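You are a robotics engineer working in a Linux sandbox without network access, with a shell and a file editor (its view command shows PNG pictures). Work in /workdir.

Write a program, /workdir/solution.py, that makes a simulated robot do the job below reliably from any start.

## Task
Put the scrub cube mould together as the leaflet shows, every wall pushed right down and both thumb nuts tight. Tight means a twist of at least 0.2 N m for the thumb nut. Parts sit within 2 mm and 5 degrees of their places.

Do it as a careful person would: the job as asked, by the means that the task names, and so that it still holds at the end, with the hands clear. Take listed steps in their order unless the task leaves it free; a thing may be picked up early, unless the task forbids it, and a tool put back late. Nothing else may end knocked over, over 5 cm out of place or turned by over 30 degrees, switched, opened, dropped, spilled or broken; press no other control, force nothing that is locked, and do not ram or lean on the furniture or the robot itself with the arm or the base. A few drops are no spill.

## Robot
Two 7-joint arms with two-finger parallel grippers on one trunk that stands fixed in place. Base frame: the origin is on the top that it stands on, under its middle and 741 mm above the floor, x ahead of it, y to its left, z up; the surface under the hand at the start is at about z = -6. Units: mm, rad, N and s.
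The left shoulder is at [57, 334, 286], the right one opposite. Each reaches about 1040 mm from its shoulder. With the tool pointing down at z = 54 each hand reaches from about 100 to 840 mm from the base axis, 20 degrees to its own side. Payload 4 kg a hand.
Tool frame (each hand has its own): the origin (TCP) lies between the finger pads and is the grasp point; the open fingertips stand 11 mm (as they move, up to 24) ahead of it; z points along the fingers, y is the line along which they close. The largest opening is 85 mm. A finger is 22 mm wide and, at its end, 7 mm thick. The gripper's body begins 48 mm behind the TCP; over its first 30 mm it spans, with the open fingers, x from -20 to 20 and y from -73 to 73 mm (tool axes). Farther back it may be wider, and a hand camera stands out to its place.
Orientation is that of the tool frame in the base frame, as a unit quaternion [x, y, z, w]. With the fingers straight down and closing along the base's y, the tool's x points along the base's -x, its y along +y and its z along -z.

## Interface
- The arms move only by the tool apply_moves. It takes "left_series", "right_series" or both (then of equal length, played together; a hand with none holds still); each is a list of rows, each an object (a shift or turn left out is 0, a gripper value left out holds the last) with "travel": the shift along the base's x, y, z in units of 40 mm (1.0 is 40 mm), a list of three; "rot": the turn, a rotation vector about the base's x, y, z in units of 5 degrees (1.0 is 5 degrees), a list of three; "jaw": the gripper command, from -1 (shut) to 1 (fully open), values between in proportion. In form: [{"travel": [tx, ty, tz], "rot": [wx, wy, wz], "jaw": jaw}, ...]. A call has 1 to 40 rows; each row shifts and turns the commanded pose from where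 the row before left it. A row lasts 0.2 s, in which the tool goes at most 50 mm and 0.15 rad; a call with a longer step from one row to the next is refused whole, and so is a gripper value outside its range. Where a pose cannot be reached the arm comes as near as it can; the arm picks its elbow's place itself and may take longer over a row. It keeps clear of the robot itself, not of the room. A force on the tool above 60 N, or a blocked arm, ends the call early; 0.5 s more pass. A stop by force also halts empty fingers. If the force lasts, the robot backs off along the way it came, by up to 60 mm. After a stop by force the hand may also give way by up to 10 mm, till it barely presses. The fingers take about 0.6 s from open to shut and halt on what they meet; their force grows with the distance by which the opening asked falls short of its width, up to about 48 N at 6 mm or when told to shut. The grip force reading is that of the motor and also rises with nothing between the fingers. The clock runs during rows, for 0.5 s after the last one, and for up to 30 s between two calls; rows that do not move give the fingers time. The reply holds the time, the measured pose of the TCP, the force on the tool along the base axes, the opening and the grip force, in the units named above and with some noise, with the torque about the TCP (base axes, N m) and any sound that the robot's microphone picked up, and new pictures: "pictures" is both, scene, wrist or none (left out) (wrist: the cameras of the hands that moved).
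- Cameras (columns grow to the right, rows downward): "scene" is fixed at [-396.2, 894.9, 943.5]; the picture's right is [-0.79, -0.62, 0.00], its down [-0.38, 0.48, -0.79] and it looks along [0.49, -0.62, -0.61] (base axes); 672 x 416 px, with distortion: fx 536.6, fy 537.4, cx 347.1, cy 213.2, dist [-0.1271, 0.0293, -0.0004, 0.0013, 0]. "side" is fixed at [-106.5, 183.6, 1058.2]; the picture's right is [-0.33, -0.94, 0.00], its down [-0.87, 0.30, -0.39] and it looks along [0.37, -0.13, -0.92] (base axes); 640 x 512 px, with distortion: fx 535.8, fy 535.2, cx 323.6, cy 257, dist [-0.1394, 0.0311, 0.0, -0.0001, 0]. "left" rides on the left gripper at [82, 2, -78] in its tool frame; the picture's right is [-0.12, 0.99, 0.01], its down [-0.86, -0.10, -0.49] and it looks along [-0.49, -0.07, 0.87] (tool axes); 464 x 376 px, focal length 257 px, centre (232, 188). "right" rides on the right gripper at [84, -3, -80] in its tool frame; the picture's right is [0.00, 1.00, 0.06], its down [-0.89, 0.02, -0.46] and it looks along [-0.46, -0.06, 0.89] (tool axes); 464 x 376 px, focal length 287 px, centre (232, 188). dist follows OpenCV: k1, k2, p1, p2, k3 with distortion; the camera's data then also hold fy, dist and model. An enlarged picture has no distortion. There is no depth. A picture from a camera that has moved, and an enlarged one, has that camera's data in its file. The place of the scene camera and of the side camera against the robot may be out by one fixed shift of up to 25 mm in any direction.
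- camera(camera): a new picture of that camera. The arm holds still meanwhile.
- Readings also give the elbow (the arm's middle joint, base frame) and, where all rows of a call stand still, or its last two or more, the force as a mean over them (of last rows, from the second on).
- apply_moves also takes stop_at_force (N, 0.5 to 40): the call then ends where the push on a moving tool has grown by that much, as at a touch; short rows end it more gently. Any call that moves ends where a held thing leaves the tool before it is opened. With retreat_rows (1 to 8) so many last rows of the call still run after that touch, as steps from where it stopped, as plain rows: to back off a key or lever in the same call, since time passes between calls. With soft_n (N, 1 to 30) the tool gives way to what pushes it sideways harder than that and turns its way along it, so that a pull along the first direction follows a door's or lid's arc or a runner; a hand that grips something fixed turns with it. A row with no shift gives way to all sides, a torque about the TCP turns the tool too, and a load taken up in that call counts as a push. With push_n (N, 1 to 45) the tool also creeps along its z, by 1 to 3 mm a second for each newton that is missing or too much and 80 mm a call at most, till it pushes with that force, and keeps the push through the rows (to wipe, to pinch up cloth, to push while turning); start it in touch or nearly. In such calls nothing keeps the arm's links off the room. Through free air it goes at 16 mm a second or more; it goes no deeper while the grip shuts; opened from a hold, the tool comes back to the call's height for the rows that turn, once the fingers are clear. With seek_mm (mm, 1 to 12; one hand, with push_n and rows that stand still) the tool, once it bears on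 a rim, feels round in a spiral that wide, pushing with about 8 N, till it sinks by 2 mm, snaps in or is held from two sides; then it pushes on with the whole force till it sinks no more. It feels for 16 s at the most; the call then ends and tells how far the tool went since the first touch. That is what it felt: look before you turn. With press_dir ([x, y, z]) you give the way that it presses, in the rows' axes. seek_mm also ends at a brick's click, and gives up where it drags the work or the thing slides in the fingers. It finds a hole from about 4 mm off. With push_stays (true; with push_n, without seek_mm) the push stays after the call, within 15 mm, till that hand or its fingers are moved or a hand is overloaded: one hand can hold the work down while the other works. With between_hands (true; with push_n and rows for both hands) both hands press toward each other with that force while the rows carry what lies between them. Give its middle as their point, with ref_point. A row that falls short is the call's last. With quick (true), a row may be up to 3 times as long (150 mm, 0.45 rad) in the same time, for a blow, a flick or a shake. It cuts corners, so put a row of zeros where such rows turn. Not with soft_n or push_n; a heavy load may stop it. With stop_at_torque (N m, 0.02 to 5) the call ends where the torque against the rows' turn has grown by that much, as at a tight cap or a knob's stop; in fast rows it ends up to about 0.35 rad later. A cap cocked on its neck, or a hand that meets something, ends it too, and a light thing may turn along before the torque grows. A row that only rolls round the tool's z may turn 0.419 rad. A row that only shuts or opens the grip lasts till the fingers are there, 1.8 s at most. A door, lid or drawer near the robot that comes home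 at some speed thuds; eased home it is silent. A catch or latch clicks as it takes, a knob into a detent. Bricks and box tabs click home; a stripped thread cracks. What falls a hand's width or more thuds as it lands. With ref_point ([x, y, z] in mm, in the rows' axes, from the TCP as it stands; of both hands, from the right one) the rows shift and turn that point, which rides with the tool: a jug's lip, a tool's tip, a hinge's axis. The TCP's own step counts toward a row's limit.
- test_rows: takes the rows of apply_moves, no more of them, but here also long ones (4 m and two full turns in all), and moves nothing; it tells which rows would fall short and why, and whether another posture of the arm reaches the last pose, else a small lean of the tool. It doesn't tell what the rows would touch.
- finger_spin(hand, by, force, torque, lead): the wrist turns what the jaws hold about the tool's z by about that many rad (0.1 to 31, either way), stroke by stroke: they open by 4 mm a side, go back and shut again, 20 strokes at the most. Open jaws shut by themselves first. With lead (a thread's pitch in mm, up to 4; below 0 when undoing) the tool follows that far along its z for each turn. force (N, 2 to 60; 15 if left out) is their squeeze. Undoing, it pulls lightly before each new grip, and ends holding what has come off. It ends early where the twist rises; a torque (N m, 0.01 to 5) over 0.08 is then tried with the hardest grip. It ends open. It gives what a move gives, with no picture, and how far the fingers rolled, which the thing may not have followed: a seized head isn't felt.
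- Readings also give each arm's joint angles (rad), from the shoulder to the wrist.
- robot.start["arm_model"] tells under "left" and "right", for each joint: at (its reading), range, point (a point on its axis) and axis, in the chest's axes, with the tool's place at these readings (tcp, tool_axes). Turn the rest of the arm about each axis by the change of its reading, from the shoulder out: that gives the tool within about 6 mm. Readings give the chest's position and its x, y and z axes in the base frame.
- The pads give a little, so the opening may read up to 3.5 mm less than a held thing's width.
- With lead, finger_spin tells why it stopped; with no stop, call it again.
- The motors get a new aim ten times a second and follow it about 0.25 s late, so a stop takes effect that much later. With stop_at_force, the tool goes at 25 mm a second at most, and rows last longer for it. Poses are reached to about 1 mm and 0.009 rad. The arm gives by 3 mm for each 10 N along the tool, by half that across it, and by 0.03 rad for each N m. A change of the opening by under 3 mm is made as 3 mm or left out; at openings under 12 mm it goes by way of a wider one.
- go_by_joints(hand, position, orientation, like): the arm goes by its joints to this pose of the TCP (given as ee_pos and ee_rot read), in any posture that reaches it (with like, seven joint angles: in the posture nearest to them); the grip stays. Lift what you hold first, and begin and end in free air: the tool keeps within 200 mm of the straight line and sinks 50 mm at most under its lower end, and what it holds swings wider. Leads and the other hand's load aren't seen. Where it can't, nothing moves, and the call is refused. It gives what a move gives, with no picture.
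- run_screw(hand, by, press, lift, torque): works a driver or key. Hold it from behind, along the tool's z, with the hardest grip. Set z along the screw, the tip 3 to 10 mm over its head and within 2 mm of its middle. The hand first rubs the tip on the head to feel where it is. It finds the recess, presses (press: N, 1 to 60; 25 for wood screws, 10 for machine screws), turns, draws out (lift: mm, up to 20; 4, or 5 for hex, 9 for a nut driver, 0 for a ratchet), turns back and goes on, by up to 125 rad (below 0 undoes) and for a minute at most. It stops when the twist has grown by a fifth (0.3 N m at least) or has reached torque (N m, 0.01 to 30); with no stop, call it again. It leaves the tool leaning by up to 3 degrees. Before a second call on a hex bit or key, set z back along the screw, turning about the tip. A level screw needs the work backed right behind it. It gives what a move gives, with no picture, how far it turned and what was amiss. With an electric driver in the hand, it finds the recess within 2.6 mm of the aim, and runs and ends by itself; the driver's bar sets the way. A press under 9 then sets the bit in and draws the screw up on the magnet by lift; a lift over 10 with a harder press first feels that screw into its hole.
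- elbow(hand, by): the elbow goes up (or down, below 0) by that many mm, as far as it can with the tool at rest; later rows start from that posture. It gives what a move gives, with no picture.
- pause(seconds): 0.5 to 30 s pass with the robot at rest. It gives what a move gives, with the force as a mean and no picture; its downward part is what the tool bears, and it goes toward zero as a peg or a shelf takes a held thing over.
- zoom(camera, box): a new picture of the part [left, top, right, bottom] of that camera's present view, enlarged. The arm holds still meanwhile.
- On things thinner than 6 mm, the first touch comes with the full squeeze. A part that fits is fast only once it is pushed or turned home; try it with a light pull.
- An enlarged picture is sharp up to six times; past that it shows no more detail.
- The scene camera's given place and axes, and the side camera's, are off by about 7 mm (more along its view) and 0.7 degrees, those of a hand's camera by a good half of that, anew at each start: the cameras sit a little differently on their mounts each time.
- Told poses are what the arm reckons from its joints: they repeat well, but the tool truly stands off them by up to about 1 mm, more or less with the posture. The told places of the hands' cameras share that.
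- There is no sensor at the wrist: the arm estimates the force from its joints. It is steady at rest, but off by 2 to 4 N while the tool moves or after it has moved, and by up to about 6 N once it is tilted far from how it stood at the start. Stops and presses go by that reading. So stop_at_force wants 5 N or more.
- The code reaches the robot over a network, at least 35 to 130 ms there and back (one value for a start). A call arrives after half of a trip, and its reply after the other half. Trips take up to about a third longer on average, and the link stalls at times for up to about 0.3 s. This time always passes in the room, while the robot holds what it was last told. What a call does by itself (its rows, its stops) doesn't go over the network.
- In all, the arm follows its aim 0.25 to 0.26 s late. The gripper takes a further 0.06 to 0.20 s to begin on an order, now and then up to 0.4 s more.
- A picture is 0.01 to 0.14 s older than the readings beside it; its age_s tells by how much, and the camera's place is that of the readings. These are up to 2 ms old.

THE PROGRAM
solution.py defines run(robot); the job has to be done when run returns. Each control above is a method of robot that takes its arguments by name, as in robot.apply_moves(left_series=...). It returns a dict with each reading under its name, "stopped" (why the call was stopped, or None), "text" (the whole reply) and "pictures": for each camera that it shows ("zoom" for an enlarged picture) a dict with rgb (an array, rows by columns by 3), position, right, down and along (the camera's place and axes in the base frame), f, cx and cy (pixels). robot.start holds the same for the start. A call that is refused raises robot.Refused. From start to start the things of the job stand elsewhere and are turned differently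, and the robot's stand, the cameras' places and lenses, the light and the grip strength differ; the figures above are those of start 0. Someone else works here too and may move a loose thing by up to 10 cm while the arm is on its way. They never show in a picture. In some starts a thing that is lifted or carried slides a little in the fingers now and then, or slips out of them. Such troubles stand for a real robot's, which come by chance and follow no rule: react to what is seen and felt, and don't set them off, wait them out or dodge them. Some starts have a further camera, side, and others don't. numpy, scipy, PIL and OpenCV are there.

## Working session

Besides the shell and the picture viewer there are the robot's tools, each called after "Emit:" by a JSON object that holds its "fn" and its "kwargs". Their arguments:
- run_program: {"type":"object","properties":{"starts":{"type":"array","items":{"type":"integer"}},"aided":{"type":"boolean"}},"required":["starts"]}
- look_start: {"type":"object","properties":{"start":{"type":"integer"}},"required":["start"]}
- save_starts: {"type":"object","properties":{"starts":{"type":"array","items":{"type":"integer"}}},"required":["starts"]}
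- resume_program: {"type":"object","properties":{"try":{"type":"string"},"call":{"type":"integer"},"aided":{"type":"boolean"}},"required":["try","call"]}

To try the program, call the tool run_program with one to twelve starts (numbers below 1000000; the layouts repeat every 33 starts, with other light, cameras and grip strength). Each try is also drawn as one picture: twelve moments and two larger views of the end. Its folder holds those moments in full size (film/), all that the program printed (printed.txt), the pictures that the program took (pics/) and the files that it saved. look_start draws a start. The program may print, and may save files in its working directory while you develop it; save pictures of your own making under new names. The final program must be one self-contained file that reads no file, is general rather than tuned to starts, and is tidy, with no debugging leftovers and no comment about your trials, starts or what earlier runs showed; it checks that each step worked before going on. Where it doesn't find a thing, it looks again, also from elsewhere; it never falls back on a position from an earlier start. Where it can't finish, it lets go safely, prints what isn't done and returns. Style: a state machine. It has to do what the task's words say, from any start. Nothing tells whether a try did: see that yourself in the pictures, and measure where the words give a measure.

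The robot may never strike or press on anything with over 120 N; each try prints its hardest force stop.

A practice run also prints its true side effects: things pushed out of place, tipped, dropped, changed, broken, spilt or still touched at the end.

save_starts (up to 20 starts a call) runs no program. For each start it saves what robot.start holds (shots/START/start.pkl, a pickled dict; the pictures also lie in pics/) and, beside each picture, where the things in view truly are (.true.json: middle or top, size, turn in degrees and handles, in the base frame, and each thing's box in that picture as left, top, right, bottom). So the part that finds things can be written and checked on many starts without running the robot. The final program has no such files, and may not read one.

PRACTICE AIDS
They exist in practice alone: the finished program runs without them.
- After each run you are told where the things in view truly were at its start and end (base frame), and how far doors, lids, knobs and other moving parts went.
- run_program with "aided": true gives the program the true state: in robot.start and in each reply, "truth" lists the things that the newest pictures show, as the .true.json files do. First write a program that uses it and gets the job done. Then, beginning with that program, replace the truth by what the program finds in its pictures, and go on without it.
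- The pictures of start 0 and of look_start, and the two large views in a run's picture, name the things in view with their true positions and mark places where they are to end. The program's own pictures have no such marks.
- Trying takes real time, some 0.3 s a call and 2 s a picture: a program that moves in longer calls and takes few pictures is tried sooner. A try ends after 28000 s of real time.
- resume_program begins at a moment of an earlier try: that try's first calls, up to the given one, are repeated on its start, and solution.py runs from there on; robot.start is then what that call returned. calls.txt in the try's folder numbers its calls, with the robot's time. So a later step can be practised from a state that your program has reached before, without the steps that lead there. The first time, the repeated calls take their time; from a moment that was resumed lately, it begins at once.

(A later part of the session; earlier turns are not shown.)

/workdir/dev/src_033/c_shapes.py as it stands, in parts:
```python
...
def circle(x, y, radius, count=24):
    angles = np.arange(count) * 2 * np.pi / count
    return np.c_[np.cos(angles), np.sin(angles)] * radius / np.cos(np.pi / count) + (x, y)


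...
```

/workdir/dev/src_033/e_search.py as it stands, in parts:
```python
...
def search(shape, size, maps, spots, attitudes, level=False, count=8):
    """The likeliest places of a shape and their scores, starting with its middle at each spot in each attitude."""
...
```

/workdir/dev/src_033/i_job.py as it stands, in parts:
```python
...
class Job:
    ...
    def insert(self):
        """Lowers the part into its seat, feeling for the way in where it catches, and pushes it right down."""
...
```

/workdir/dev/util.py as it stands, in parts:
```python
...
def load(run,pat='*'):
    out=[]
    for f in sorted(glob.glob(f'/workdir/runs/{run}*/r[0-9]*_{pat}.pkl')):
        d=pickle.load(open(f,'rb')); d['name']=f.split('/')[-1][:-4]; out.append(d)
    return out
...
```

View /workdir/runs/033_start210/film.png

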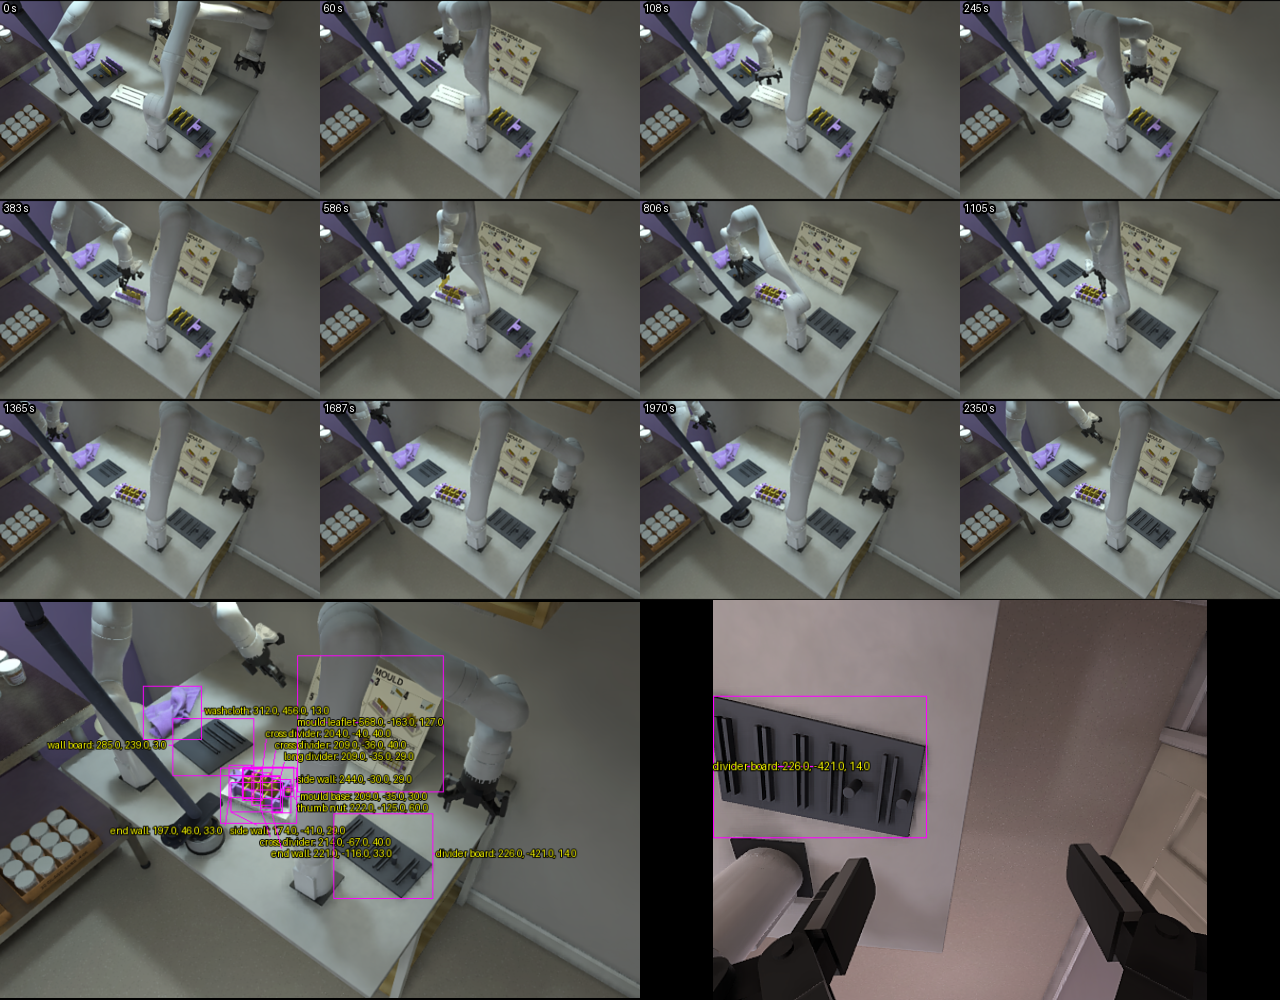

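```bash
cd /workdir; ls runs/033_start210 | head; grep -n "left the tool" runs/033_start210/calls.txt | cut -c1-400; head -c 1200 runs/033_start210/calls.txt
```

```text
calls.txt
film
film.png
pics
printed.txt
solution.py
1 1.2 s go_by_joints
2 2.4 s go_by_joints
3 3.4 s go_by_joints
4 4.6 s go_by_joints
5 5.6 s go_by_joints
6 6.7 s go_by_joints
7 7.7 s go_by_joints
8 8.8 s go_by_joints
9 17.9 s go_by_joints
10 20.6 s go_by_joints
11 21.8 s pause
12 21.9 s camera
13 26.0 s go_by_joints
14 27.2 s pause
15 27.2 s camera
16 30.1 s go_by_joints
17 31.3 s pause
18 31.3 s camera
19 34.8 s go_by_joints
20 35.9 s pause
21 36.0 s camera
22 39.6 s go_by_joints
23 43.7 s go_by_joints
24 44.9 s pause
25 44.9 s camera
26 48.3 s go_by_joints
27 49.5 s pause
28 49.6 s camera
29 53.0 s go_by_joints
30 54.1 s pause
31 54.2 s camera
32 59.9 s go_by_joints
33 61.1 s pause
34 61.2 s camera
35 69.0 s go_by_joints
36 70.2 s pause
37 70.3 s zoom
38 73.1 s go_by_joints
39 74.3 s pause
40 74.4 s zoom
41 77.0 s go_by_joints
42 80.1 s go_by_joints
43 81.2 s pause
44 81.3 s zoom
45 88.7 s go_by_joints
46 89.8 s pause
47 89.9 s zoom
48 91.7 s go_by_joints
49 92.9 s pause
50 92.9 s zoom
51 100.7 s go_by_joints
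52 104.3 s go_by_joints
53 107.6 s go_by_joints
54 108.8 s pause
55 108.9 s zoom
56 111.5 s go_by_joints
57 112.7 s pause
58 112.8 s zoom
59 118.5 s go_by_joints
60 119.7 s pause
61 119.7 s zoom
62 129.1 s go_by_joints
63 
```

```bash
cd /workdir && ls runs/033_start210/pics | wc -l; ls runs/033_start210/pics | head -6; cat runs/033_start210/pics/$(ls runs/033_start210/pics | grep json | head -5 | tail -1); echo; cat runs/033_start210/printed.txt | head -20; python - <<'EOF'
L=[l.split() for l in open('/workdir/runs/033_start210/calls.txt')]
for a,b in zip(L,L[1:]):
    if b[3]=='pause' and float(b[1])-float(a[1])>1.45: print(a,b)
EOF
```

```text
542
000_left.json
000_left.png
000_right.json
000_right.png
000_scene.json
000_scene.png
{"position": [168.0, 23.2, 311.1], "right": [-0.0205, 0.9998, -0.0096], "down": [0.5748, 0.0196, 0.8181], "along": [0.818, 0.0112, -0.5751], "f": 240.3, "cx": 232.0, "cy": 188.0, "age_s": 0.03}
pick: the left arm was stopped: stopped in row 4 (left hand): the held thing left the tool; the commanded pose is now the measured one
carry: the right arm was stopped: stopped (right hand): the held thing left the tool; the commanded pose is now the measured one
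find: no thumb nut has been found
find: no thumb nut has been found
find: no thumb nut has been found
find: no thumb nut has been found
find: no thumb nut has been found
find: no thumb nut has been found
find: no thumb nut has been found
find: no thumb nut has been found
Not done: thumb nut
['200', '409.8', 's', 'apply_moves'] ['201', '411.4', 's', 'pause']
['550', '1133.7', 's', 'go_by_joints'] ['551', '1135.3', 's', 'pause']
['629', '1290.6', 's', 'zoom'] ['630', '1295.4', 's', 'pause']
['688', '1413.3', 's', 'zoom'] ['689', '1417.7', 's', 'pause']
['769', '1583.7', 's', 'zoom'] ['770', '1592.0', 's', 'pause']
['843', '1734.0', 's', 'zoom'] ['844', '1739.7', 's', 'pause']
['891', '1832.8', 's', 'zoom'] ['892', '1840.6', 's', 'pause']
['978', '2011.4', 's', 'zoom'] ['979', '2017.7', 's', 'pause']
['1058', '2175.2', 's', 'zoom'] ['1059', '2179.8', 's', 'pause']
```

```bash
cd /workdir && cat src/e_search.py; sed -n 1,110p src/d_vision.py; cat dev/dbg.py dev/sol.py
```

```text
from d_vision import *  # DEV


# ------------------------------------------------------------------ search

BEARINGS = np.array([turn(Z * 2.4 * k) @ (np.sqrt(1 - z * z), 0, z) for k, z in enumerate(np.linspace(-1, 1, 240))])


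class Sketch:
    """Some of a shape's edge points, about its middle, and the bearings from which each one shows."""

    def __init__(self, shape, size, count):
        thing = Thing(shape, pose(), size)
        self.frame = thing.frame = pose(None, -thing.middle())
        edges = np.float32(shape.edges)
        edges[:, 0] = thing.at(edges[:, 0])
        self.edges = edges[np.random.default_rng(0).permutation(len(edges))[:count]]
        self.shows = np.array([~hidden(self.edges[:, 0], 300 * bearing, thing.boxes()) for bearing in BEARINGS])


class EdgeMap:
    """For each pixel, colour and one of twelve directions, the nearest edge that no known thing explains."""

    def __init__(self, view, shape, known):
        self.view, self.open = view, ~view.covered(known)
        if shape.colour == DARK:
            self.open &= cv2.dilate(view.glow[..., PURPLE:].max(2), np.ones((5, 5))) < VIVID
        self.area = cv2.medianBlur(np.uint8(self.open & (view.glow[..., shape.colour] > VIVID)), 3) > 0
        self.colours = np.unique(shape.edges[:, 4, 2]).astype(int)
        self.nearest = np.full((len(self.colours), 12) + self.open.shape + (2,), -9999, np.int16)
        for table, colour in zip(self.nearest, self.colours):
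            glow = cv2.GaussianBlur(view.glow[..., colour], (0, 0), 0.6)
            dx, dy = (cv2.Sobel(glow, cv2.CV_32F, *order) for order in ((1, 0), (0, 1)))
            edges = (cv2.Canny(np.int16(dx * 8), np.int16(dy * 8), 110, 240, L2gradient=True) > 0) & self.open
            direction = np.arctan2(dx, -dy) * 6 / np.pi
            for k in range(12):
                chosen = edges & (np.abs((direction - k + 6) % 12 - 6) < 0.85)
                if chosen.any():
                    _, labels = cv2.distanceTransformWithLabels(np.uint8(~chosen), cv2.DIST_L2, 5,
                                                                labelType=cv2.DIST_LABEL_PIXEL)
                    table[k] = np.argwhere(chosen)[labels - 1, ::-1]

    def compare(self, sketch, frames, slack):
        """For a shape's edge points at many frames: how far they count, agree and miss (mm), and along what."""
        edges, local = sketch.edges, np.float32(inv(self.view.frame) @ frames)
        eyes = -np.einsum("nij,ni->nj", local[:, :3, :3], local[:, :3, 3])
        sense = senses(edges, eyes, np.float32(frames[:, 2, :3]))[0] * sketch.shows[(eyes @ BEARINGS.T).argmax(1)]
        x, y, z = np.moveaxis(local[:, :3, :3] @ edges[:, 0].T + local[:, :3, 3:], 1, 0)
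        tx, ty, tz = np.moveaxis(local[:, :3, :3] @ edges[:, 1].T, 1, 0) * sense
        z = np.maximum(z, 1)
        x, y = x / z, y / z
        tx, ty = tx - x * tz, ty - y * tz
        u, v = self.view.f * x + float(self.view.centre[0]), self.view.f * y + float(self.view.centre[1])
        row, column = (np.clip(w + 0.5, 0, limit - 1).astype(int) for w, limit in zip((v, u), self.open.shape))
        direction = (np.arctan2(ty, tx) * (6 / np.pi) + 12.5).astype(int) % 12
        nearest = self.nearest[np.searchsorted(self.colours, edges[:, 4, 2]), direction, row, column]
        du, dv = ((w - nearest[..., k]) * z / self.view.f for k, w in enumerate((u, v)))
        length = np.hypot(tx, ty) + 1e-6
        nx, ny = ty / length, -tx / length
        agreement = np.maximum(1 - np.hypot(du, dv) / slack, 0)
        return length * self.open[row, column], agreement, du * nx + dv * ny, (nx, ny, -nx * x - ny * y)


def rate(sketch, frames, maps, slack):
    """The evidence that the pictures give for a shape at each frame."""
    scores = np.zeros(len(frames))
    for edge_map in maps:
        near = np.nonzero(edge_map.view.inside(edge_map.view.project(frames[:, :3, 3]), -120))[0]
        for part in np.array_split(near, len(near) // 1000 + 1):
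            counts, agreement = edge_map.compare(sketch, frames[part], slack)[:2]
            scores[part] += (counts * (agreement - 0.3)).mean(1)
    return scores


def draw_in(sketch, frames, maps, slack, stiffness):
    """One step that takes each frame toward the edges within `slack` mm."""
    normal, pull = np.diag(stiffness), 0
    levers = sketch.edges[:, 0] @ frames[:, :3, :3].transpose(0, 2, 1)
    for edge_map in maps:
        counts, agreement, misses, slope = edge_map.compare(sketch, frames, slack)
        slope = np.stack(slope, 2) @ edge_map.view.frame[:3, :3].T
        rows = np.concatenate([slope, np.cross(levers, slope)], 2)
        trusted = (rows * (counts * agreement)[..., None]).transpose(0, 2, 1)
        normal, pull = normal + trusted @ rows, pull + trusted @ misses[..., None]
    step = -np.linalg.solve(normal, pull)[..., 0]
    frames[:, :3, :3], frames[:, :3, 3] = turn(step[:, 3:]) @ frames[:, :3, :3], frames[:, :3, 3] + step[:, :3]


def search(shape, size, maps, spots, attitudes, level=False, count=8):
    """The likeliest places of a shape and their scores, starting with its middle at each spot in each attitude."""
    if not len(spots):
        return {}
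    few, many = Sketch(shape, size, 100), Sketch(shape, size, 260)
    widest = min(14, 0.5 * norm(few.edges[:, 0], axis=1).max())
    finest = 7.0 if level else max(1.0, 2 * min(m.view.eye[2] / m.view.f for m in maps))
    frames = np.tile(np.eye(4), (len(spots), len(attitudes), 1, 1))
    frames[..., :3, :3], frames[..., :3, 3] = attitudes, spots[:, None]
    scores = rate(few, frames.reshape(-1, 4, 4), maps, widest).reshape(frames.shape[:2])
    scores[scores < np.sort(scores, 1)[:, -4:].min(1, keepdims=True)] = -np.inf
    frames = frames.reshape(-1, 4, 4)[np.argsort(-scores.ravel())[:400]]
    stiffness = (1, 1, 1, 1e9, 1e9, 100) if level else (1, 1, 2, 200, 200, 100)
    for slacks in np.geomspace(widest, finest, 10).reshape(2, -1).tolist():
        for slack in slacks:
            draw_in(many, frames, maps, slack, stiffness)
        scores = rate(many, frames, maps, slack)
        order = np.argsort(-scores)[:150]
        frames, scores = frames[order], scores[order]
    found = {}
    for frame, score in zip(frames, scores):
        thing = Thing(shape, frame @ many.frame, size)
        if len(found) < count and not any(thing.lies_like(other) for other in found):
            found[thing] = score
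    return found


def spots_in(maps, heights, spacing):
    """Places over the work surface near which the pictures that have them in view show the colour looked for."""
    spots = []
    for z in heights:
        places = np.concatenate([m.view.on_level(np.argwhere(m.area)[::3, ::-1], z) for m in maps])
        places = places[(np.abs(places[:, :2] - (300, 0)) < (290, 720)).all(1)]
        cells = np.unique(np.round(places[:, :2] / spacing) @ (1, 1j)) * spacing
        spots.append(np.c_[cells.real, cells.imag, np.full(len(cells), z)])
    spots = np.concatenate(spots)
    denials = showings = 0
    for m in maps:
        cells, reach = m.view.cells(spots), 1.5 * spacing / m.view.grain(spots)
        denials += cv2.distanceTransform(np.uint8(m.open & ~m.area), cv2.DIST_L2, 3)[cells] > reach
        showings += cv2.distanceTransform(np.uint8(~m.area), cv2.DIST_L2, 3)[cells] < reach
    return spots[denials <= (showings >= 2)]


def grid(xs, ys, spacing, z):
    return np.array([(x, y, z) for x in range(*xs, spacing) for y in range(*ys, spacing)])


def attitudes_of(yaws, rolls=(0,)):
    return np.array([turn(Z * rad(yaw)) @ turn(X * rad(roll)) for yaw in yaws for roll in rolls])
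from c_shapes import *  # DEV


# ---------------------------------------------------------------- pictures

VIVID = 14      # the glow from which a pixel counts as having a colour


def told_frame(picture):
    axes = Rotation.from_matrix(np.c_[picture["right"], picture["down"], picture["along"]])
    return pose(axes.as_matrix(), picture["position"])


def sample(image, pixels):
    """The image's values at an array of pixel places."""
    grid = np.float32(pixels.reshape((-1,) + pixels.shape[-2:]))
    values = cv2.remap(image, grid, None, cv2.INTER_CUBIC, borderMode=cv2.BORDER_REPLICATE)
    return values.reshape(pixels.shape[:-1] + image.shape[2:])


class Camera:
    """A hand's camera: where it is told to sit, and what calibration adds to that."""

    def __init__(self, picture, tool):
        self.mount = inv(tool) @ told_frame(picture)
        self.correction = np.eye(4)
        self.balance = np.ones(3, np.float32)
        self.f, self.centre = picture["f"], np.array([picture["cx"], picture["cy"]])
        self.extent = np.array(picture["rgb"].shape[1::-1])

    def balance_white(self, views):
        """Takes the bright half of the pictures, which is mostly table, as neutral."""
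        pixels = np.concatenate([view.image[:220].reshape(-1, 3) for view in views])
        level = pixels.mean(1)
        tint = np.median(pixels[level >= np.median(level)] / level[level >= np.median(level), None], 0)
        self.balance = (1 / tint).astype(np.float32)

    def pixels(self, tool, points):
        local = apply(inv(tool @ self.mount @ self.correction), points)
        return self.f * local[:, :2] / np.maximum(local[:, 2:], 1) + self.centre

    def window(self, tool, points):
        """The box to enlarge so that it holds the points; None where that is most of the view."""
        pixels = np.clip(self.pixels(tool, points), 0, self.extent)
        share = max(((np.ptp(pixels, axis=0) + 30) / self.extent).max(), 0.27)
        if share > 0.85:
            return None
        half = share * self.extent / 2
        middle = np.clip((pixels.min(0) + pixels.max(0)) / 2, half, self.extent - half)
        return [int(v) for v in np.r_[middle - half, middle + half]]


class View:
    """One picture of a hand's camera."""

    def __init__(self, picture, camera, opening):
        self.camera, self.told = camera, told_frame(picture)
        self.f, self.centre = picture["f"], np.array([picture["cx"], picture["cy"]]) - 0.5
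        self.image = cv2.GaussianBlur(np.asarray(picture["rgb"], np.float32), (0, 0), 0.7)
        self.fingers = place(self.told @ inv(camera.mount), finger_boxes(opening))
        self.fingers[:, 4] += (1.5, 0, 1.5)
        self.drift = np.zeros(3)    # during a fit, how far the arm seems to stand off its told place

    @property
    def frame(self):
        return moved(self.told @ self.camera.correction, self.drift)

    @property
    def eye(self):
        return self.frame[:3, 3]

    def project(self, points):
        local = apply(inv(self.frame), points)
        return self.f * local[..., :2] / np.maximum(local[..., 2:], 1) + self.centre

    def cells(self, points):
        """The rows and columns of the pixels nearest to the points."""
        pixels = np.clip(self.project(points) + 0.5, 0, self.camera.extent - 1).astype(int)
        return pixels[..., 1], pixels[..., 0]

    def grain(self, points):
        """Millimetres to a pixel at the points."""
        return np.maximum(apply(inv(self.frame), points)[..., 2], 20) / self.f

    def rays(self, pixels):
        flat = (pixels - self.centre) / self.f
        return np.concatenate([flat, np.ones_like(flat[..., :1])], -1) @ self.frame[:3, :3].T

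    def on_level(self, pixels, z):
        rays = self.rays(pixels)
        return self.eye + rays * (z - self.eye[2]) / np.minimum(rays[..., 2:], -1e-3)

    def slope(self, points, normals):
        """Pixels that the points go along picture normals, for each mm along the base's axes."""
        local = apply(inv(self.frame), points)
        depth = np.maximum(local[..., 2:], 1)
        along = -(normals * local[..., :2]).sum(-1, keepdims=True) / depth
        return self.f / depth * np.concatenate([normals, along], -1) @ self.frame[:3, :3].T

    def inside(self, pixels, rim=4):
        return ((pixels > rim) & (pixels < self.camera.extent - 1 - rim)).all(-1)

    def sees(self, points, blockers=()):
        return self.inside(self.project(points)) & ~hidden(points, self.eye, joined([self.fingers, *blockers]))

    @cached_property
    def glow(self):
        """For each pixel, how light, dark, purple and yellow it is."""
        red, green, blue = np.moveaxis(self.image * self.camera.balance, 2, 0)
        level = 100 * np.log(red + green + blue + 120)
import pickle, time
np.set_printoptions(precision=2, suppress=True, linewidth=200)
DEBUG = dict(n=0, tag='')
def record(link, control, arguments, reply):
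    if control in ('camera', 'zoom'):
        p = list(reply['pictures'].values())[0]
        last = {k: v for k, v in link.readings.items() if k not in ('pictures', 'truth', 'arm_model', 'text')}
        if DEBUG['n'] == 0:
            pickle.dump(link.robot.start, open('start.pkl', 'wb'))
        pickle.dump(dict(pic=p, hand=arguments['camera'], last=last, truth=reply.get('truth')), open(f"r{DEBUG['n']:03d}_{DEBUG['tag']}.pkl", 'wb'))
        DEBUG['n'] += 1
    elif control != 'pause':
        h = arguments.get('hand') or ('left' if 'left_series' in arguments else 'right')
        o = {k: v for k, v in arguments.items() if k not in ('hand', 'left_series', 'right_series', 'like', 'orientation', 'position')}
        extra = [l[:300] for l in reply.get('text', '').split('\n') if l and not l.startswith(('left', 'right', 'chest', 'clock'))]
        dq = np.abs(np.array(reply[h + '_joint angles']) - arguments['like']).max().round(2) if 'like' in arguments else ''
        note('   .', control[:5], h[0], reply.get('clock'), o, reply.get(h + '_ee_pos'), 'F', reply.get(h + '_force'), 'Tz', reply.get(h + '_wrist_torque', [0] * 3)[2], 'w', reply.get(h + '_gripper_width'), dq, *extra)
    DEBUG['calls'] = DEBUG.get('calls', 0) + 1
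def note(*a):
    with open('log.txt', 'a') as f:
        print(f"[{DEBUG.get('calls', 0)}|{DEBUG['n']}]", *[round(float(v), 2) if isinstance(v, (float, np.floating)) else v for v in a], file=f)
RESUME = None
STOP = -1
class Enough(Exception): pass
import io, base64, zlib
def _named():
    g = globals()
    d = {k: v for k, v in g.items() if isinstance(v, (type, Shape))}
    d.update({f'seat{i}': v for i, v in enumerate(SEATS)}); d.update({f'board{i}': v for i, v in enumerate(BOARDS)})
    d.update({'state' + v.name: v for v in State})
    return d
def checkpoint(job, state):
    note(state.name); DEBUG['tag'] = state.name.lower().replace('_', '')
    ids = {id(v): k for k, v in _named().items()}; ids[id(job.link.robot)] = 'robot'; ids[id(job.overview)] = 'list'
    ids[id(job.link.readings.get('pictures'))] = 'list'
    if job.grasp: ids[id(job.grasp.grips)] = ('grips', PARTS.index(job.part.shape), float(job.part.size), grips_for(job.part.shape, job.part.size).index(job.grasp.grips))
    f = io.BytesIO(); p = pickle.Pickler(f); p.persistent_id = lambda o: ids.get(id(o)) if o is not None else None
    p.dump((job, state, CHANCE.bit_generator.state))
    open(f"job_{DEBUG.get('calls', 0):04d}_{state.name}.z", 'wb').write(zlib.compress(f.getvalue()))
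    if len(job.seats) <= STOP: raise Enough
def thaw(data, robot):
    names = _named(); names['robot'] = robot
    u = pickle.Unpickler(io.BytesIO(zlib.decompress(data))); u.persistent_load = lambda k: [] if k == 'list' else grips_for(PARTS[k[1]], k[2])[:k[3] + 1][-1] if k[0] == 'grips' else names[k]
    job, state, CHANCE.bit_generator.state = u.load()
    for a in job.arms: a.__dict__.setdefault('trail', deque(maxlen=8))
    job.__dict__.setdefault('fumbles', 0); job.__dict__.setdefault('prop', None)
    if job.grasp: job.grasp.__dict__.setdefault('troubles', 0)
    return job, state
def resume(robot):
    job, state = thaw(base64.b64decode(RESUME), robot)
    note('resumed', job.link.readings['clock'], robot.start.get('clock'))
    state = globals().get('tweak', lambda j, s: s)(job, state)
    with suppress(Enough):
        job.run(state)
"""from sol import * : the debug build's names, with notes going to the screen."""
import sys,os,glob,subprocess,time; os.environ['OMP_NUM_THREADS']='1'
sys.path[:0]=['/workdir/dev','/tmp/solbuild']; os.makedirs('/tmp/solbuild',exist_ok=True)
open('/tmp/solbuild/solmod.py','w').write('\n\n'.join(''.join(l for l in open(f) if not l.rstrip().endswith('# DEV')) for f in ['/workdir/src/a_geom.py','/workdir/dev/dbg.py']+sorted(glob.glob('/workdir/src/[b-y]_*.py'))))
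import solmod; from solmod import *; from mont import mont
solmod.note=lambda *a:print(*[round(float(v),2) if isinstance(v,(float,np.floating)) else v for v in a])
def job_at(run,call,state=''):
    f=[f for f in sorted(glob.glob(f'/workdir/runs/{run}/job_*{state}.z')) if int(f.split('job_')[1][:4])<=call][-1]
    return thaw(open(f,'rb').read(),None)[0]
def pic(run,i): return pickle.load(open(glob.glob(f'/workdir/runs/{run}/r{i:03d}_*.pkl')[0],'rb'))
def view_at(run,i,job):
    d=pic(run,i); return View(d['pic'],job.arms[HANDS.index(d['hand'])].camera,d['last'][d['hand']+'_gripper_width'])
def bgr(run,i): return np.ascontiguousarray(pic(run,i)['pic']['rgb'][...,::-1])
def overlay(view,things,blockers=(),scale=2):
    im=cv2.resize(np.clip(view.image[...,::-1],0,255).astype(np.uint8),None,fx=scale,fy=scale,interpolation=cv2.INTER_CUBIC)
    def dot(u,c): cv2.circle(im,tuple(np.round(((u+.5)*scale-.5)*16).astype(int).tolist()),20,c,-1,cv2.LINE_AA,4)
    for t in things:
        b=[*blockers,boxes_of(things,t)]; m=Match(t,view,1,b)
        for u in m._visible(b)[1]: dot(u,(0,0,255))
        for u,e in zip(view.project(t.at(m.model)),m.misses()):
            if abs(e)<max(.8,.3/view.grain(t.middle())): dot(u,(0,255,0))
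    return im
```

```bash
cd /workdir && sed -n 535,565p runs/033_start210/calls.txt | tr '\n' ';'; python - <<'EOF'
import json,glob,numpy as np,cv2,sys
sys.path.insert(0,'/workdir/dev')
L=[l.split() for l in open('/workdir/runs/033_start210/calls.txt')]
calls=[int(l[0]) for l in L if l[3] in('camera','zoom')]
fs=[f for f in sorted(glob.glob('/workdir/runs/033_start210/pics/*.json')) if '/000_' not in f]
print(len(calls),len(fs))
P=np.array([-51,47,2.]);ims=[]
for c,f in zip(calls,fs):
    if c<530: continue
    d=json.load(open(f)); v=P-d['position']; z=v@d['along']
    u=d['f']*(v@d['right'])/z+d['cx']; w=d['f']*(v@d['down'])/z+d['cy']
    ok=z>0 and 0<u<464 and 0<w<376
    if c<565 or ok: print(c,f[-16:],d['position'],d['along'],round(u),round(w),ok)
    if ok:
        im=cv2.imread(f[:-4]+'png'); cv2.circle(im,(int(u),int(w)),22,(0,0,255),1); cv2.putText(im,str(c),(5,20),0,.7,(0,255,255),2); ims.append(im)
ims=ims[:9]
while len(ims)%3: ims.append(ims[0]*0)
cv2.imwrite('/tmp/m.png',np.vstack([np.hstack(ims[i:i+3]) for i in range(0,len(ims),3)]))
EOF
```

```text
535 1110.0 s pause;536 1110.1 s zoom;537 1112.9 s go_by_joints;538 1114.1 s pause;539 1114.1 s zoom;540 1121.0 s go_by_joints;541 1122.2 s pause;542 1122.2 s zoom;543 1123.6 s apply_moves;544 1124.8 s apply_moves;545 1127.0 s apply_moves;546 1128.1 s apply_moves;547 1129.5 s apply_moves;548 1130.7 s apply_moves;549 1132.2 s go_by_joints;550 1133.7 s go_by_joints;551 1135.3 s pause;552 1138.3 s go_by_joints;553 1141.9 s go_by_joints;554 1143.2 s apply_moves;555 1146.2 s go_by_joints;556 1147.3 s pause;557 1147.4 s zoom;558 1150.5 s go_by_joints;559 1151.7 s pause;560 1151.7 s zoom;561 1155.3 s go_by_joints;562 1156.4 s pause;563 1156.5 s zoom;564 1161.8 s go_by_joints;565 1163.0 s pause;267 267
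536 cs/167_left.json [183.8, -115.5, 150.6] [-0.0866, 0.491, -0.8669] 445 293 True
539 cs/175_zoom.json [191.3, -67.7, 266.7] [-0.178, 0.2884, -0.9409] 387 408 False
542 cs/179_zoom.json [214.2, -181.3, 219.7] [-0.2095, 0.7317, -0.6487] 439 335 True
557 cs/182_zoom.json [265.4, 161.8, 199.4] [0.1011, 0.4886, -0.8667] 1696 -1066 False
560 cs/192_left.json [218.1, -110.5, 232.4] [-0.0844, 0.4894, -0.868] 423 235 True
563 cs/197_zoom.json [349.4, -33.2, 425.9] [-0.0286, 0.0271, -0.9993] 63 586 False
569 cs/207_left.json [218.7, -111.7, 241.3] [-0.0867, 0.4876, -0.8688] 417 232 True
635 s/323_right.json [307.3, 9.3, 213.3] [-0.7069, -0.0652, -0.7042] 190 251 True
638 s/326_right.json [306.8, 10.2, 169.9] [-0.7069, -0.0654, -0.7042] 188 277 True
648 s/342_right.json [303.3, 9.7, 223.3] [-0.686, -0.0573, -0.7254] 192 252 True
651 s/345_right.json [302.9, 9.3, 179.9] [-0.6772, -0.0605, -0.7333] 188 281 True
657 cs/356_zoom.json [225.5, -146.6, 231.9] [-0.4726, 0.5287, -0.705] 440 360 True
665 cs/369_zoom.json [347.0, -82.9, 223.2] [-0.4215, -0.0226, -0.9066] 48 361 True
674 cs/382_zoom.json [346.2, -81.2, 222.9] [-0.4223, -0.0271, -0.9061] 45 361 True
685 cs/396_zoom.json [346.3, -81.0, 223.1] [-0.4207, -0.0255, -0.9068] 44 362 True
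759 cs/610_zoom.json [374.7, 261.6, 214.2] [-0.7658, -0.0176, -0.6429] 273 373 True
769 cs/620_left.json [254.5, -70.2, 363.3] [-0.0744, 0.3255, -0.9426] 395 217 True
789 s/640_right.json [263.2, 13.4, 370.2] [-0.0623, -0.0646, -0.9959] 45 234 True
833 cs/691_left.json [275.8, -12.8, 351.0] [-0.2182, 0.4418, -0.8702] 392 189 True
855 s/710_right.json [251.2, 27.0, 344.1] [-0.2007, -0.4446, -0.8729] 30 136 True
891 cs/753_left.json [212.7, -70.0, 366.1] [0.0837, 0.2641, -0.9609] 423 135 True
911 s/773_right.json [248.3, 66.2, 359.3] [-0.1122, -0.2694, -0.9564] 55 195 True
968 cs/833_left.json [222.0, -67.3, 354.7] [0.003, 0.4464, -0.8948] 412 150 True
988 s/852_right.json [235.5, 37.2, 352.2] [0.0152, -0.3907, -0.9204] 8 59 True
1047 cs/910_left.json [215.3, -65.7, 363.5] [-0.0247, 0.315, -0.9488] 392 193 True
1071 s/930_right.json [220.2, 39.3, 367.1] [-0.0561, -0.1578, -0.9858] 60 172 True
1099 cs/957_left.json [208.9, -90.4, 363.3] [0.0067, 0.3148, -0.9492] 396 194 True
1118 s/977_right.json [254.3, 2.8, 365.1] [-0.0403, -0.1905, -0.9808] 25 126 True
```

View /tmp/m.png

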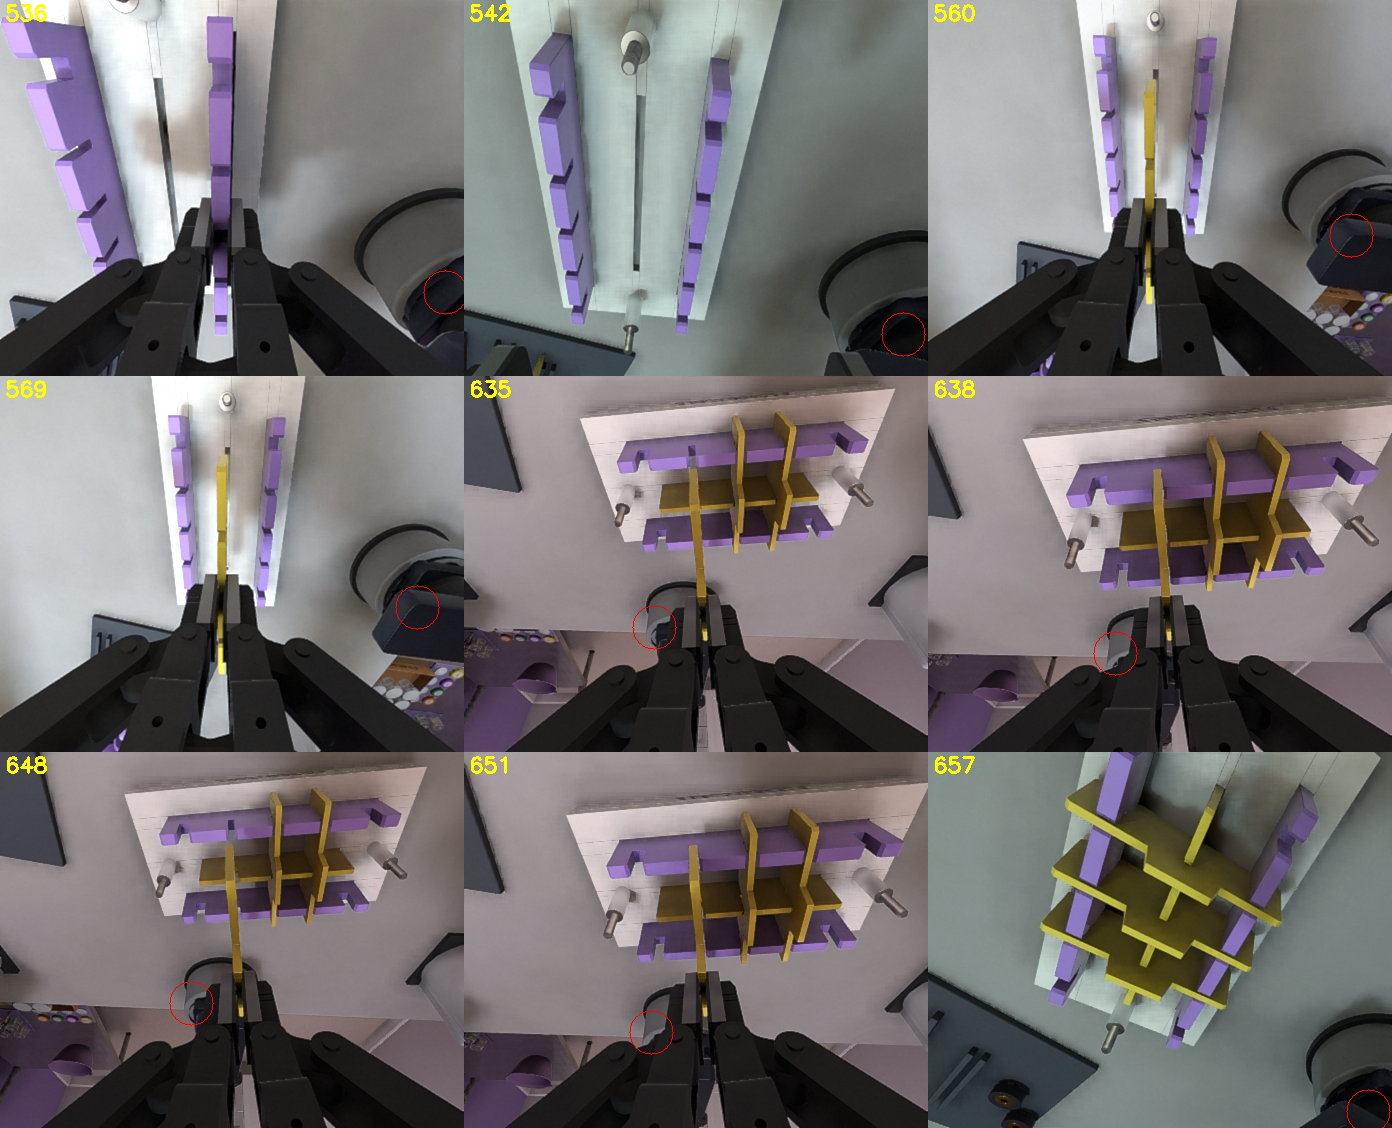

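```bash
cd /workdir && python - <<'EOF'
import json,glob,numpy as np,cv2,sys,os
fs=sorted(glob.glob('/workdir/runs/033_start210/pics/*.json'),key=lambda f:int(os.path.basename(f).split('_')[0]))
P=np.array([-51,47,2.]);ims=[]
for f in fs:
    c=int(os.path.basename(f).split('_')[0])
    if c<535: continue
    d=json.load(open(f)); v=P-d['position']; z=v@d['along']
    u=d['f']*(v@d['right'])/z+d['cx']; w=d['f']*(v@d['down'])/z+d['cy']
    ok=z>0 and 0<u<464 and 0<w<376
    if c<565 or ok: print(c,f[-16:],d['position'],d['along'],round(u),round(w),ok)
    if ok or c==542:
        im=cv2.imread(f[:-4]+'png'); cv2.circle(im,(int(u),int(w)),22,(0,0,255),1); cv2.putText(im,str(c),(5,20),0,.7,(0,255,255),2); ims.append(im)
ims=ims[:9]
while len(ims)%3: ims.append(ims[0]*0)
cv2.imwrite('/tmp/m.png',np.vstack([np.hstack(ims[i:i+3]) for i in range(0,len(ims),3)]))
EOF
```

```text
610 cs/610_zoom.json [374.7, 261.6, 214.2] [-0.7658, -0.0176, -0.6429] 273 373 True
620 cs/620_left.json [254.5, -70.2, 363.3] [-0.0744, 0.3255, -0.9426] 395 217 True
640 s/640_right.json [263.2, 13.4, 370.2] [-0.0623, -0.0646, -0.9959] 45 234 True
691 cs/691_left.json [275.8, -12.8, 351.0] [-0.2182, 0.4418, -0.8702] 392 189 True
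710 s/710_right.json [251.2, 27.0, 344.1] [-0.2007, -0.4446, -0.8729] 30 136 True
753 cs/753_left.json [212.7, -70.0, 366.1] [0.0837, 0.2641, -0.9609] 423 135 True
773 s/773_right.json [248.3, 66.2, 359.3] [-0.1122, -0.2694, -0.9564] 55 195 True
833 cs/833_left.json [222.0, -67.3, 354.7] [0.003, 0.4464, -0.8948] 412 150 True
852 s/852_right.json [235.5, 37.2, 352.2] [0.0152, -0.3907, -0.9204] 8 59 True
910 cs/910_left.json [215.3, -65.7, 363.5] [-0.0247, 0.315, -0.9488] 392 193 True
930 s/930_right.json [220.2, 39.3, 367.1] [-0.0561, -0.1578, -0.9858] 60 172 True
957 cs/957_left.json [208.9, -90.4, 363.3] [0.0067, 0.3148, -0.9492] 396 194 True
977 s/977_right.json [254.3, 2.8, 365.1] [-0.0403, -0.1905, -0.9808] 25 126 True
1046 s/1046_left.json [276.4, -52.7, 362.4] [-0.0454, 0.3357, -0.9408] 425 196 True
1065 /1065_right.json [246.4, -15.9, 365.9] [-0.0154, -0.1761, -0.9842] 32 82 True
1131 s/1131_left.json [265.6, -53.7, 360.3] [-0.0788, 0.3572, -0.9307] 407 200 True
1150 /1150_right.json [277.3, 27.6, 351.8] [-0.2379, -0.317, -0.9182] 57 201 True
```

View /tmp/m.png

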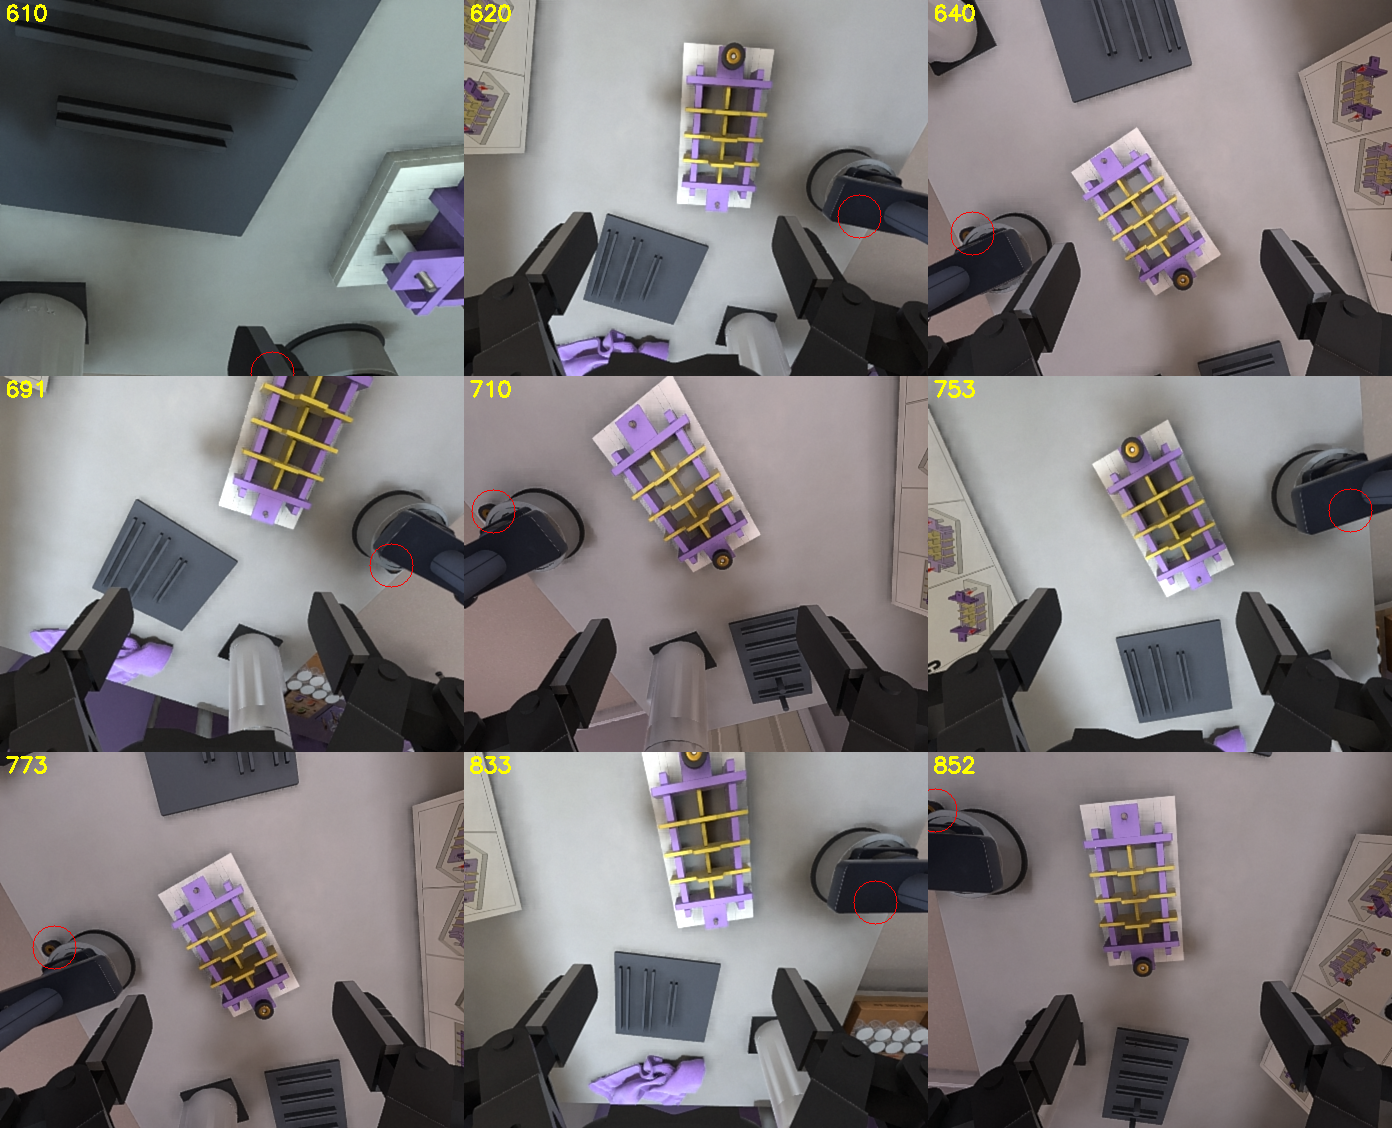

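```bash
cd /workdir && python - <<'EOF'
import glob,re
for f in sorted(glob.glob('runs/0*/log.txt')):
    L=open(f).read().split('\n'); kind=None
    for i,l in enumerate(L):
        m=re.search(r'\] grasp (\w+ \w+) (\w+) \S+ (\[.*?\])',l)
        if m: kind=m.group(1); at=m.group(3)
        if 'held thing left' in l and '   .' in l and kind=='thumb nut' and 'stop_at' not in l and 'push_n' not in l:
            pos=re.search(r'\} (\[.*?\])',l).group(1)
            nxt=next((x for x in L[i:] if 'take in thumb' in x),'')
            print(f[5:-8],'from',at,l.split()[2],'drop',pos,'->',nxt[:130])
EOF
```

```text
021_start1 from [192.59 358.44   7.04] go_by drop [263.0, 264.5, 132.7] -> [466|99] take in thumb [250. 364.  12.] up -0.88 0.65/199;
021_start1 from [197.2  440.35   7.28] apply drop [198.0, 436.6, 62.0] -> [493|103] take in thumb [208. 435.   6.] up 1.00 0.90/228; thumb [250. 362.  12.] up -0.87 0.77/192;
021_start14 from [212.37 332.4   11.41] apply drop [211.9, 331.2, 51.6] -> [629|108] take in thumb [212. 332.  11.] up 1.00 0.92/229;
029_start118 from [199.67 422.2    8.81] go_by drop [234.5, 397.4, 125.8] -> [632|90] take in thumb [ 61. 403.  -1.] up -1.00 0.83/127;
```

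```bash
cd /workdir && python - <<'EOF'
import json,glob,numpy as np,cv2,sys,os
fs=sorted(glob.glob('/workdir/runs/033_start211/pics/*.png'),key=lambda f:int(os.path.basename(f).split('_')[0]))
ims=[]
for f in fs[3:45]:
    im=cv2.resize(cv2.imread(f),(232,188)); cv2.putText(im,os.path.basename(f)[:-4],(5,15),0,.5,(0,0,255),1); ims.append(im)
cv2.imwrite('/tmp/m.png',np.vstack([np.hstack(ims[i:i+7]) for i in range(0,42,7)]))
EOF
```

```text
(no output)
```

View /tmp/m.png

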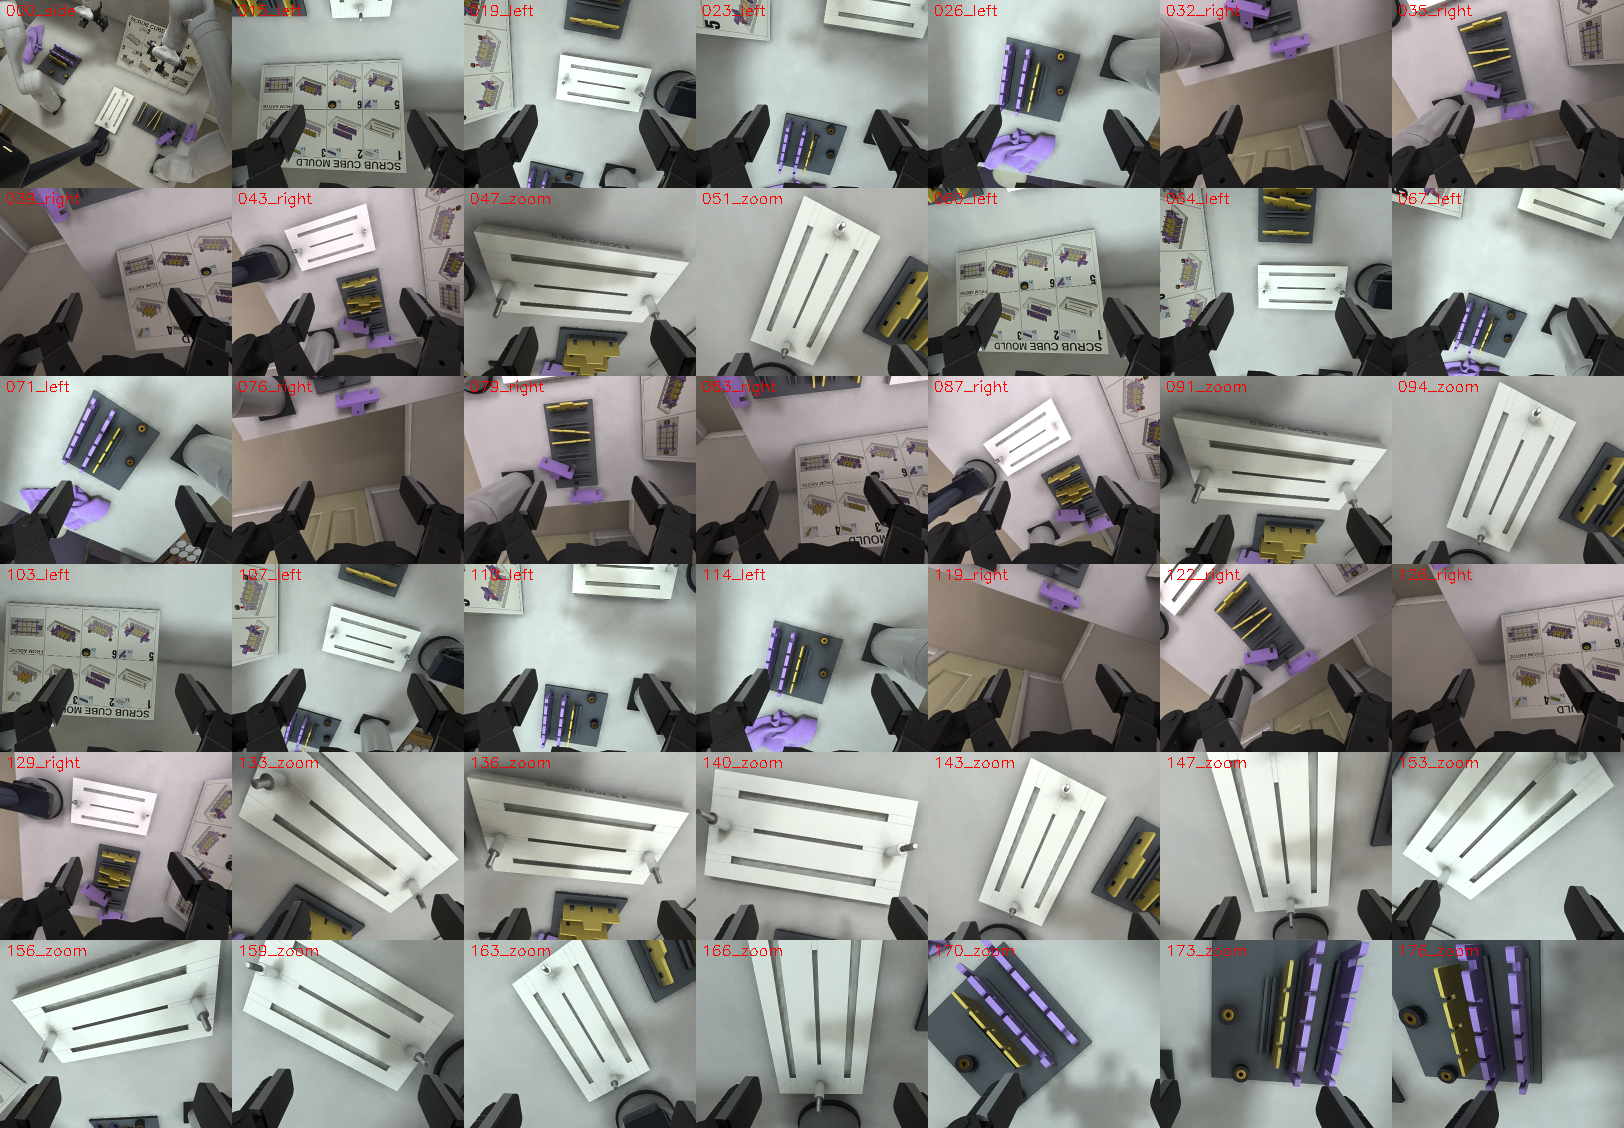

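Emit:
{"fn": "save_starts", "kwargs": {"starts": [211,224]}}

```text
shots/211: start.pkl, pics/000_scene.true.json, pics/000_right.true.json, pics/000_left.true.json, pics/000_side.true.json
shots/224: start.pkl, pics/000_scene.true.json, pics/000_right.true.json, pics/000_left.true.json, pics/000_side.true.json
```

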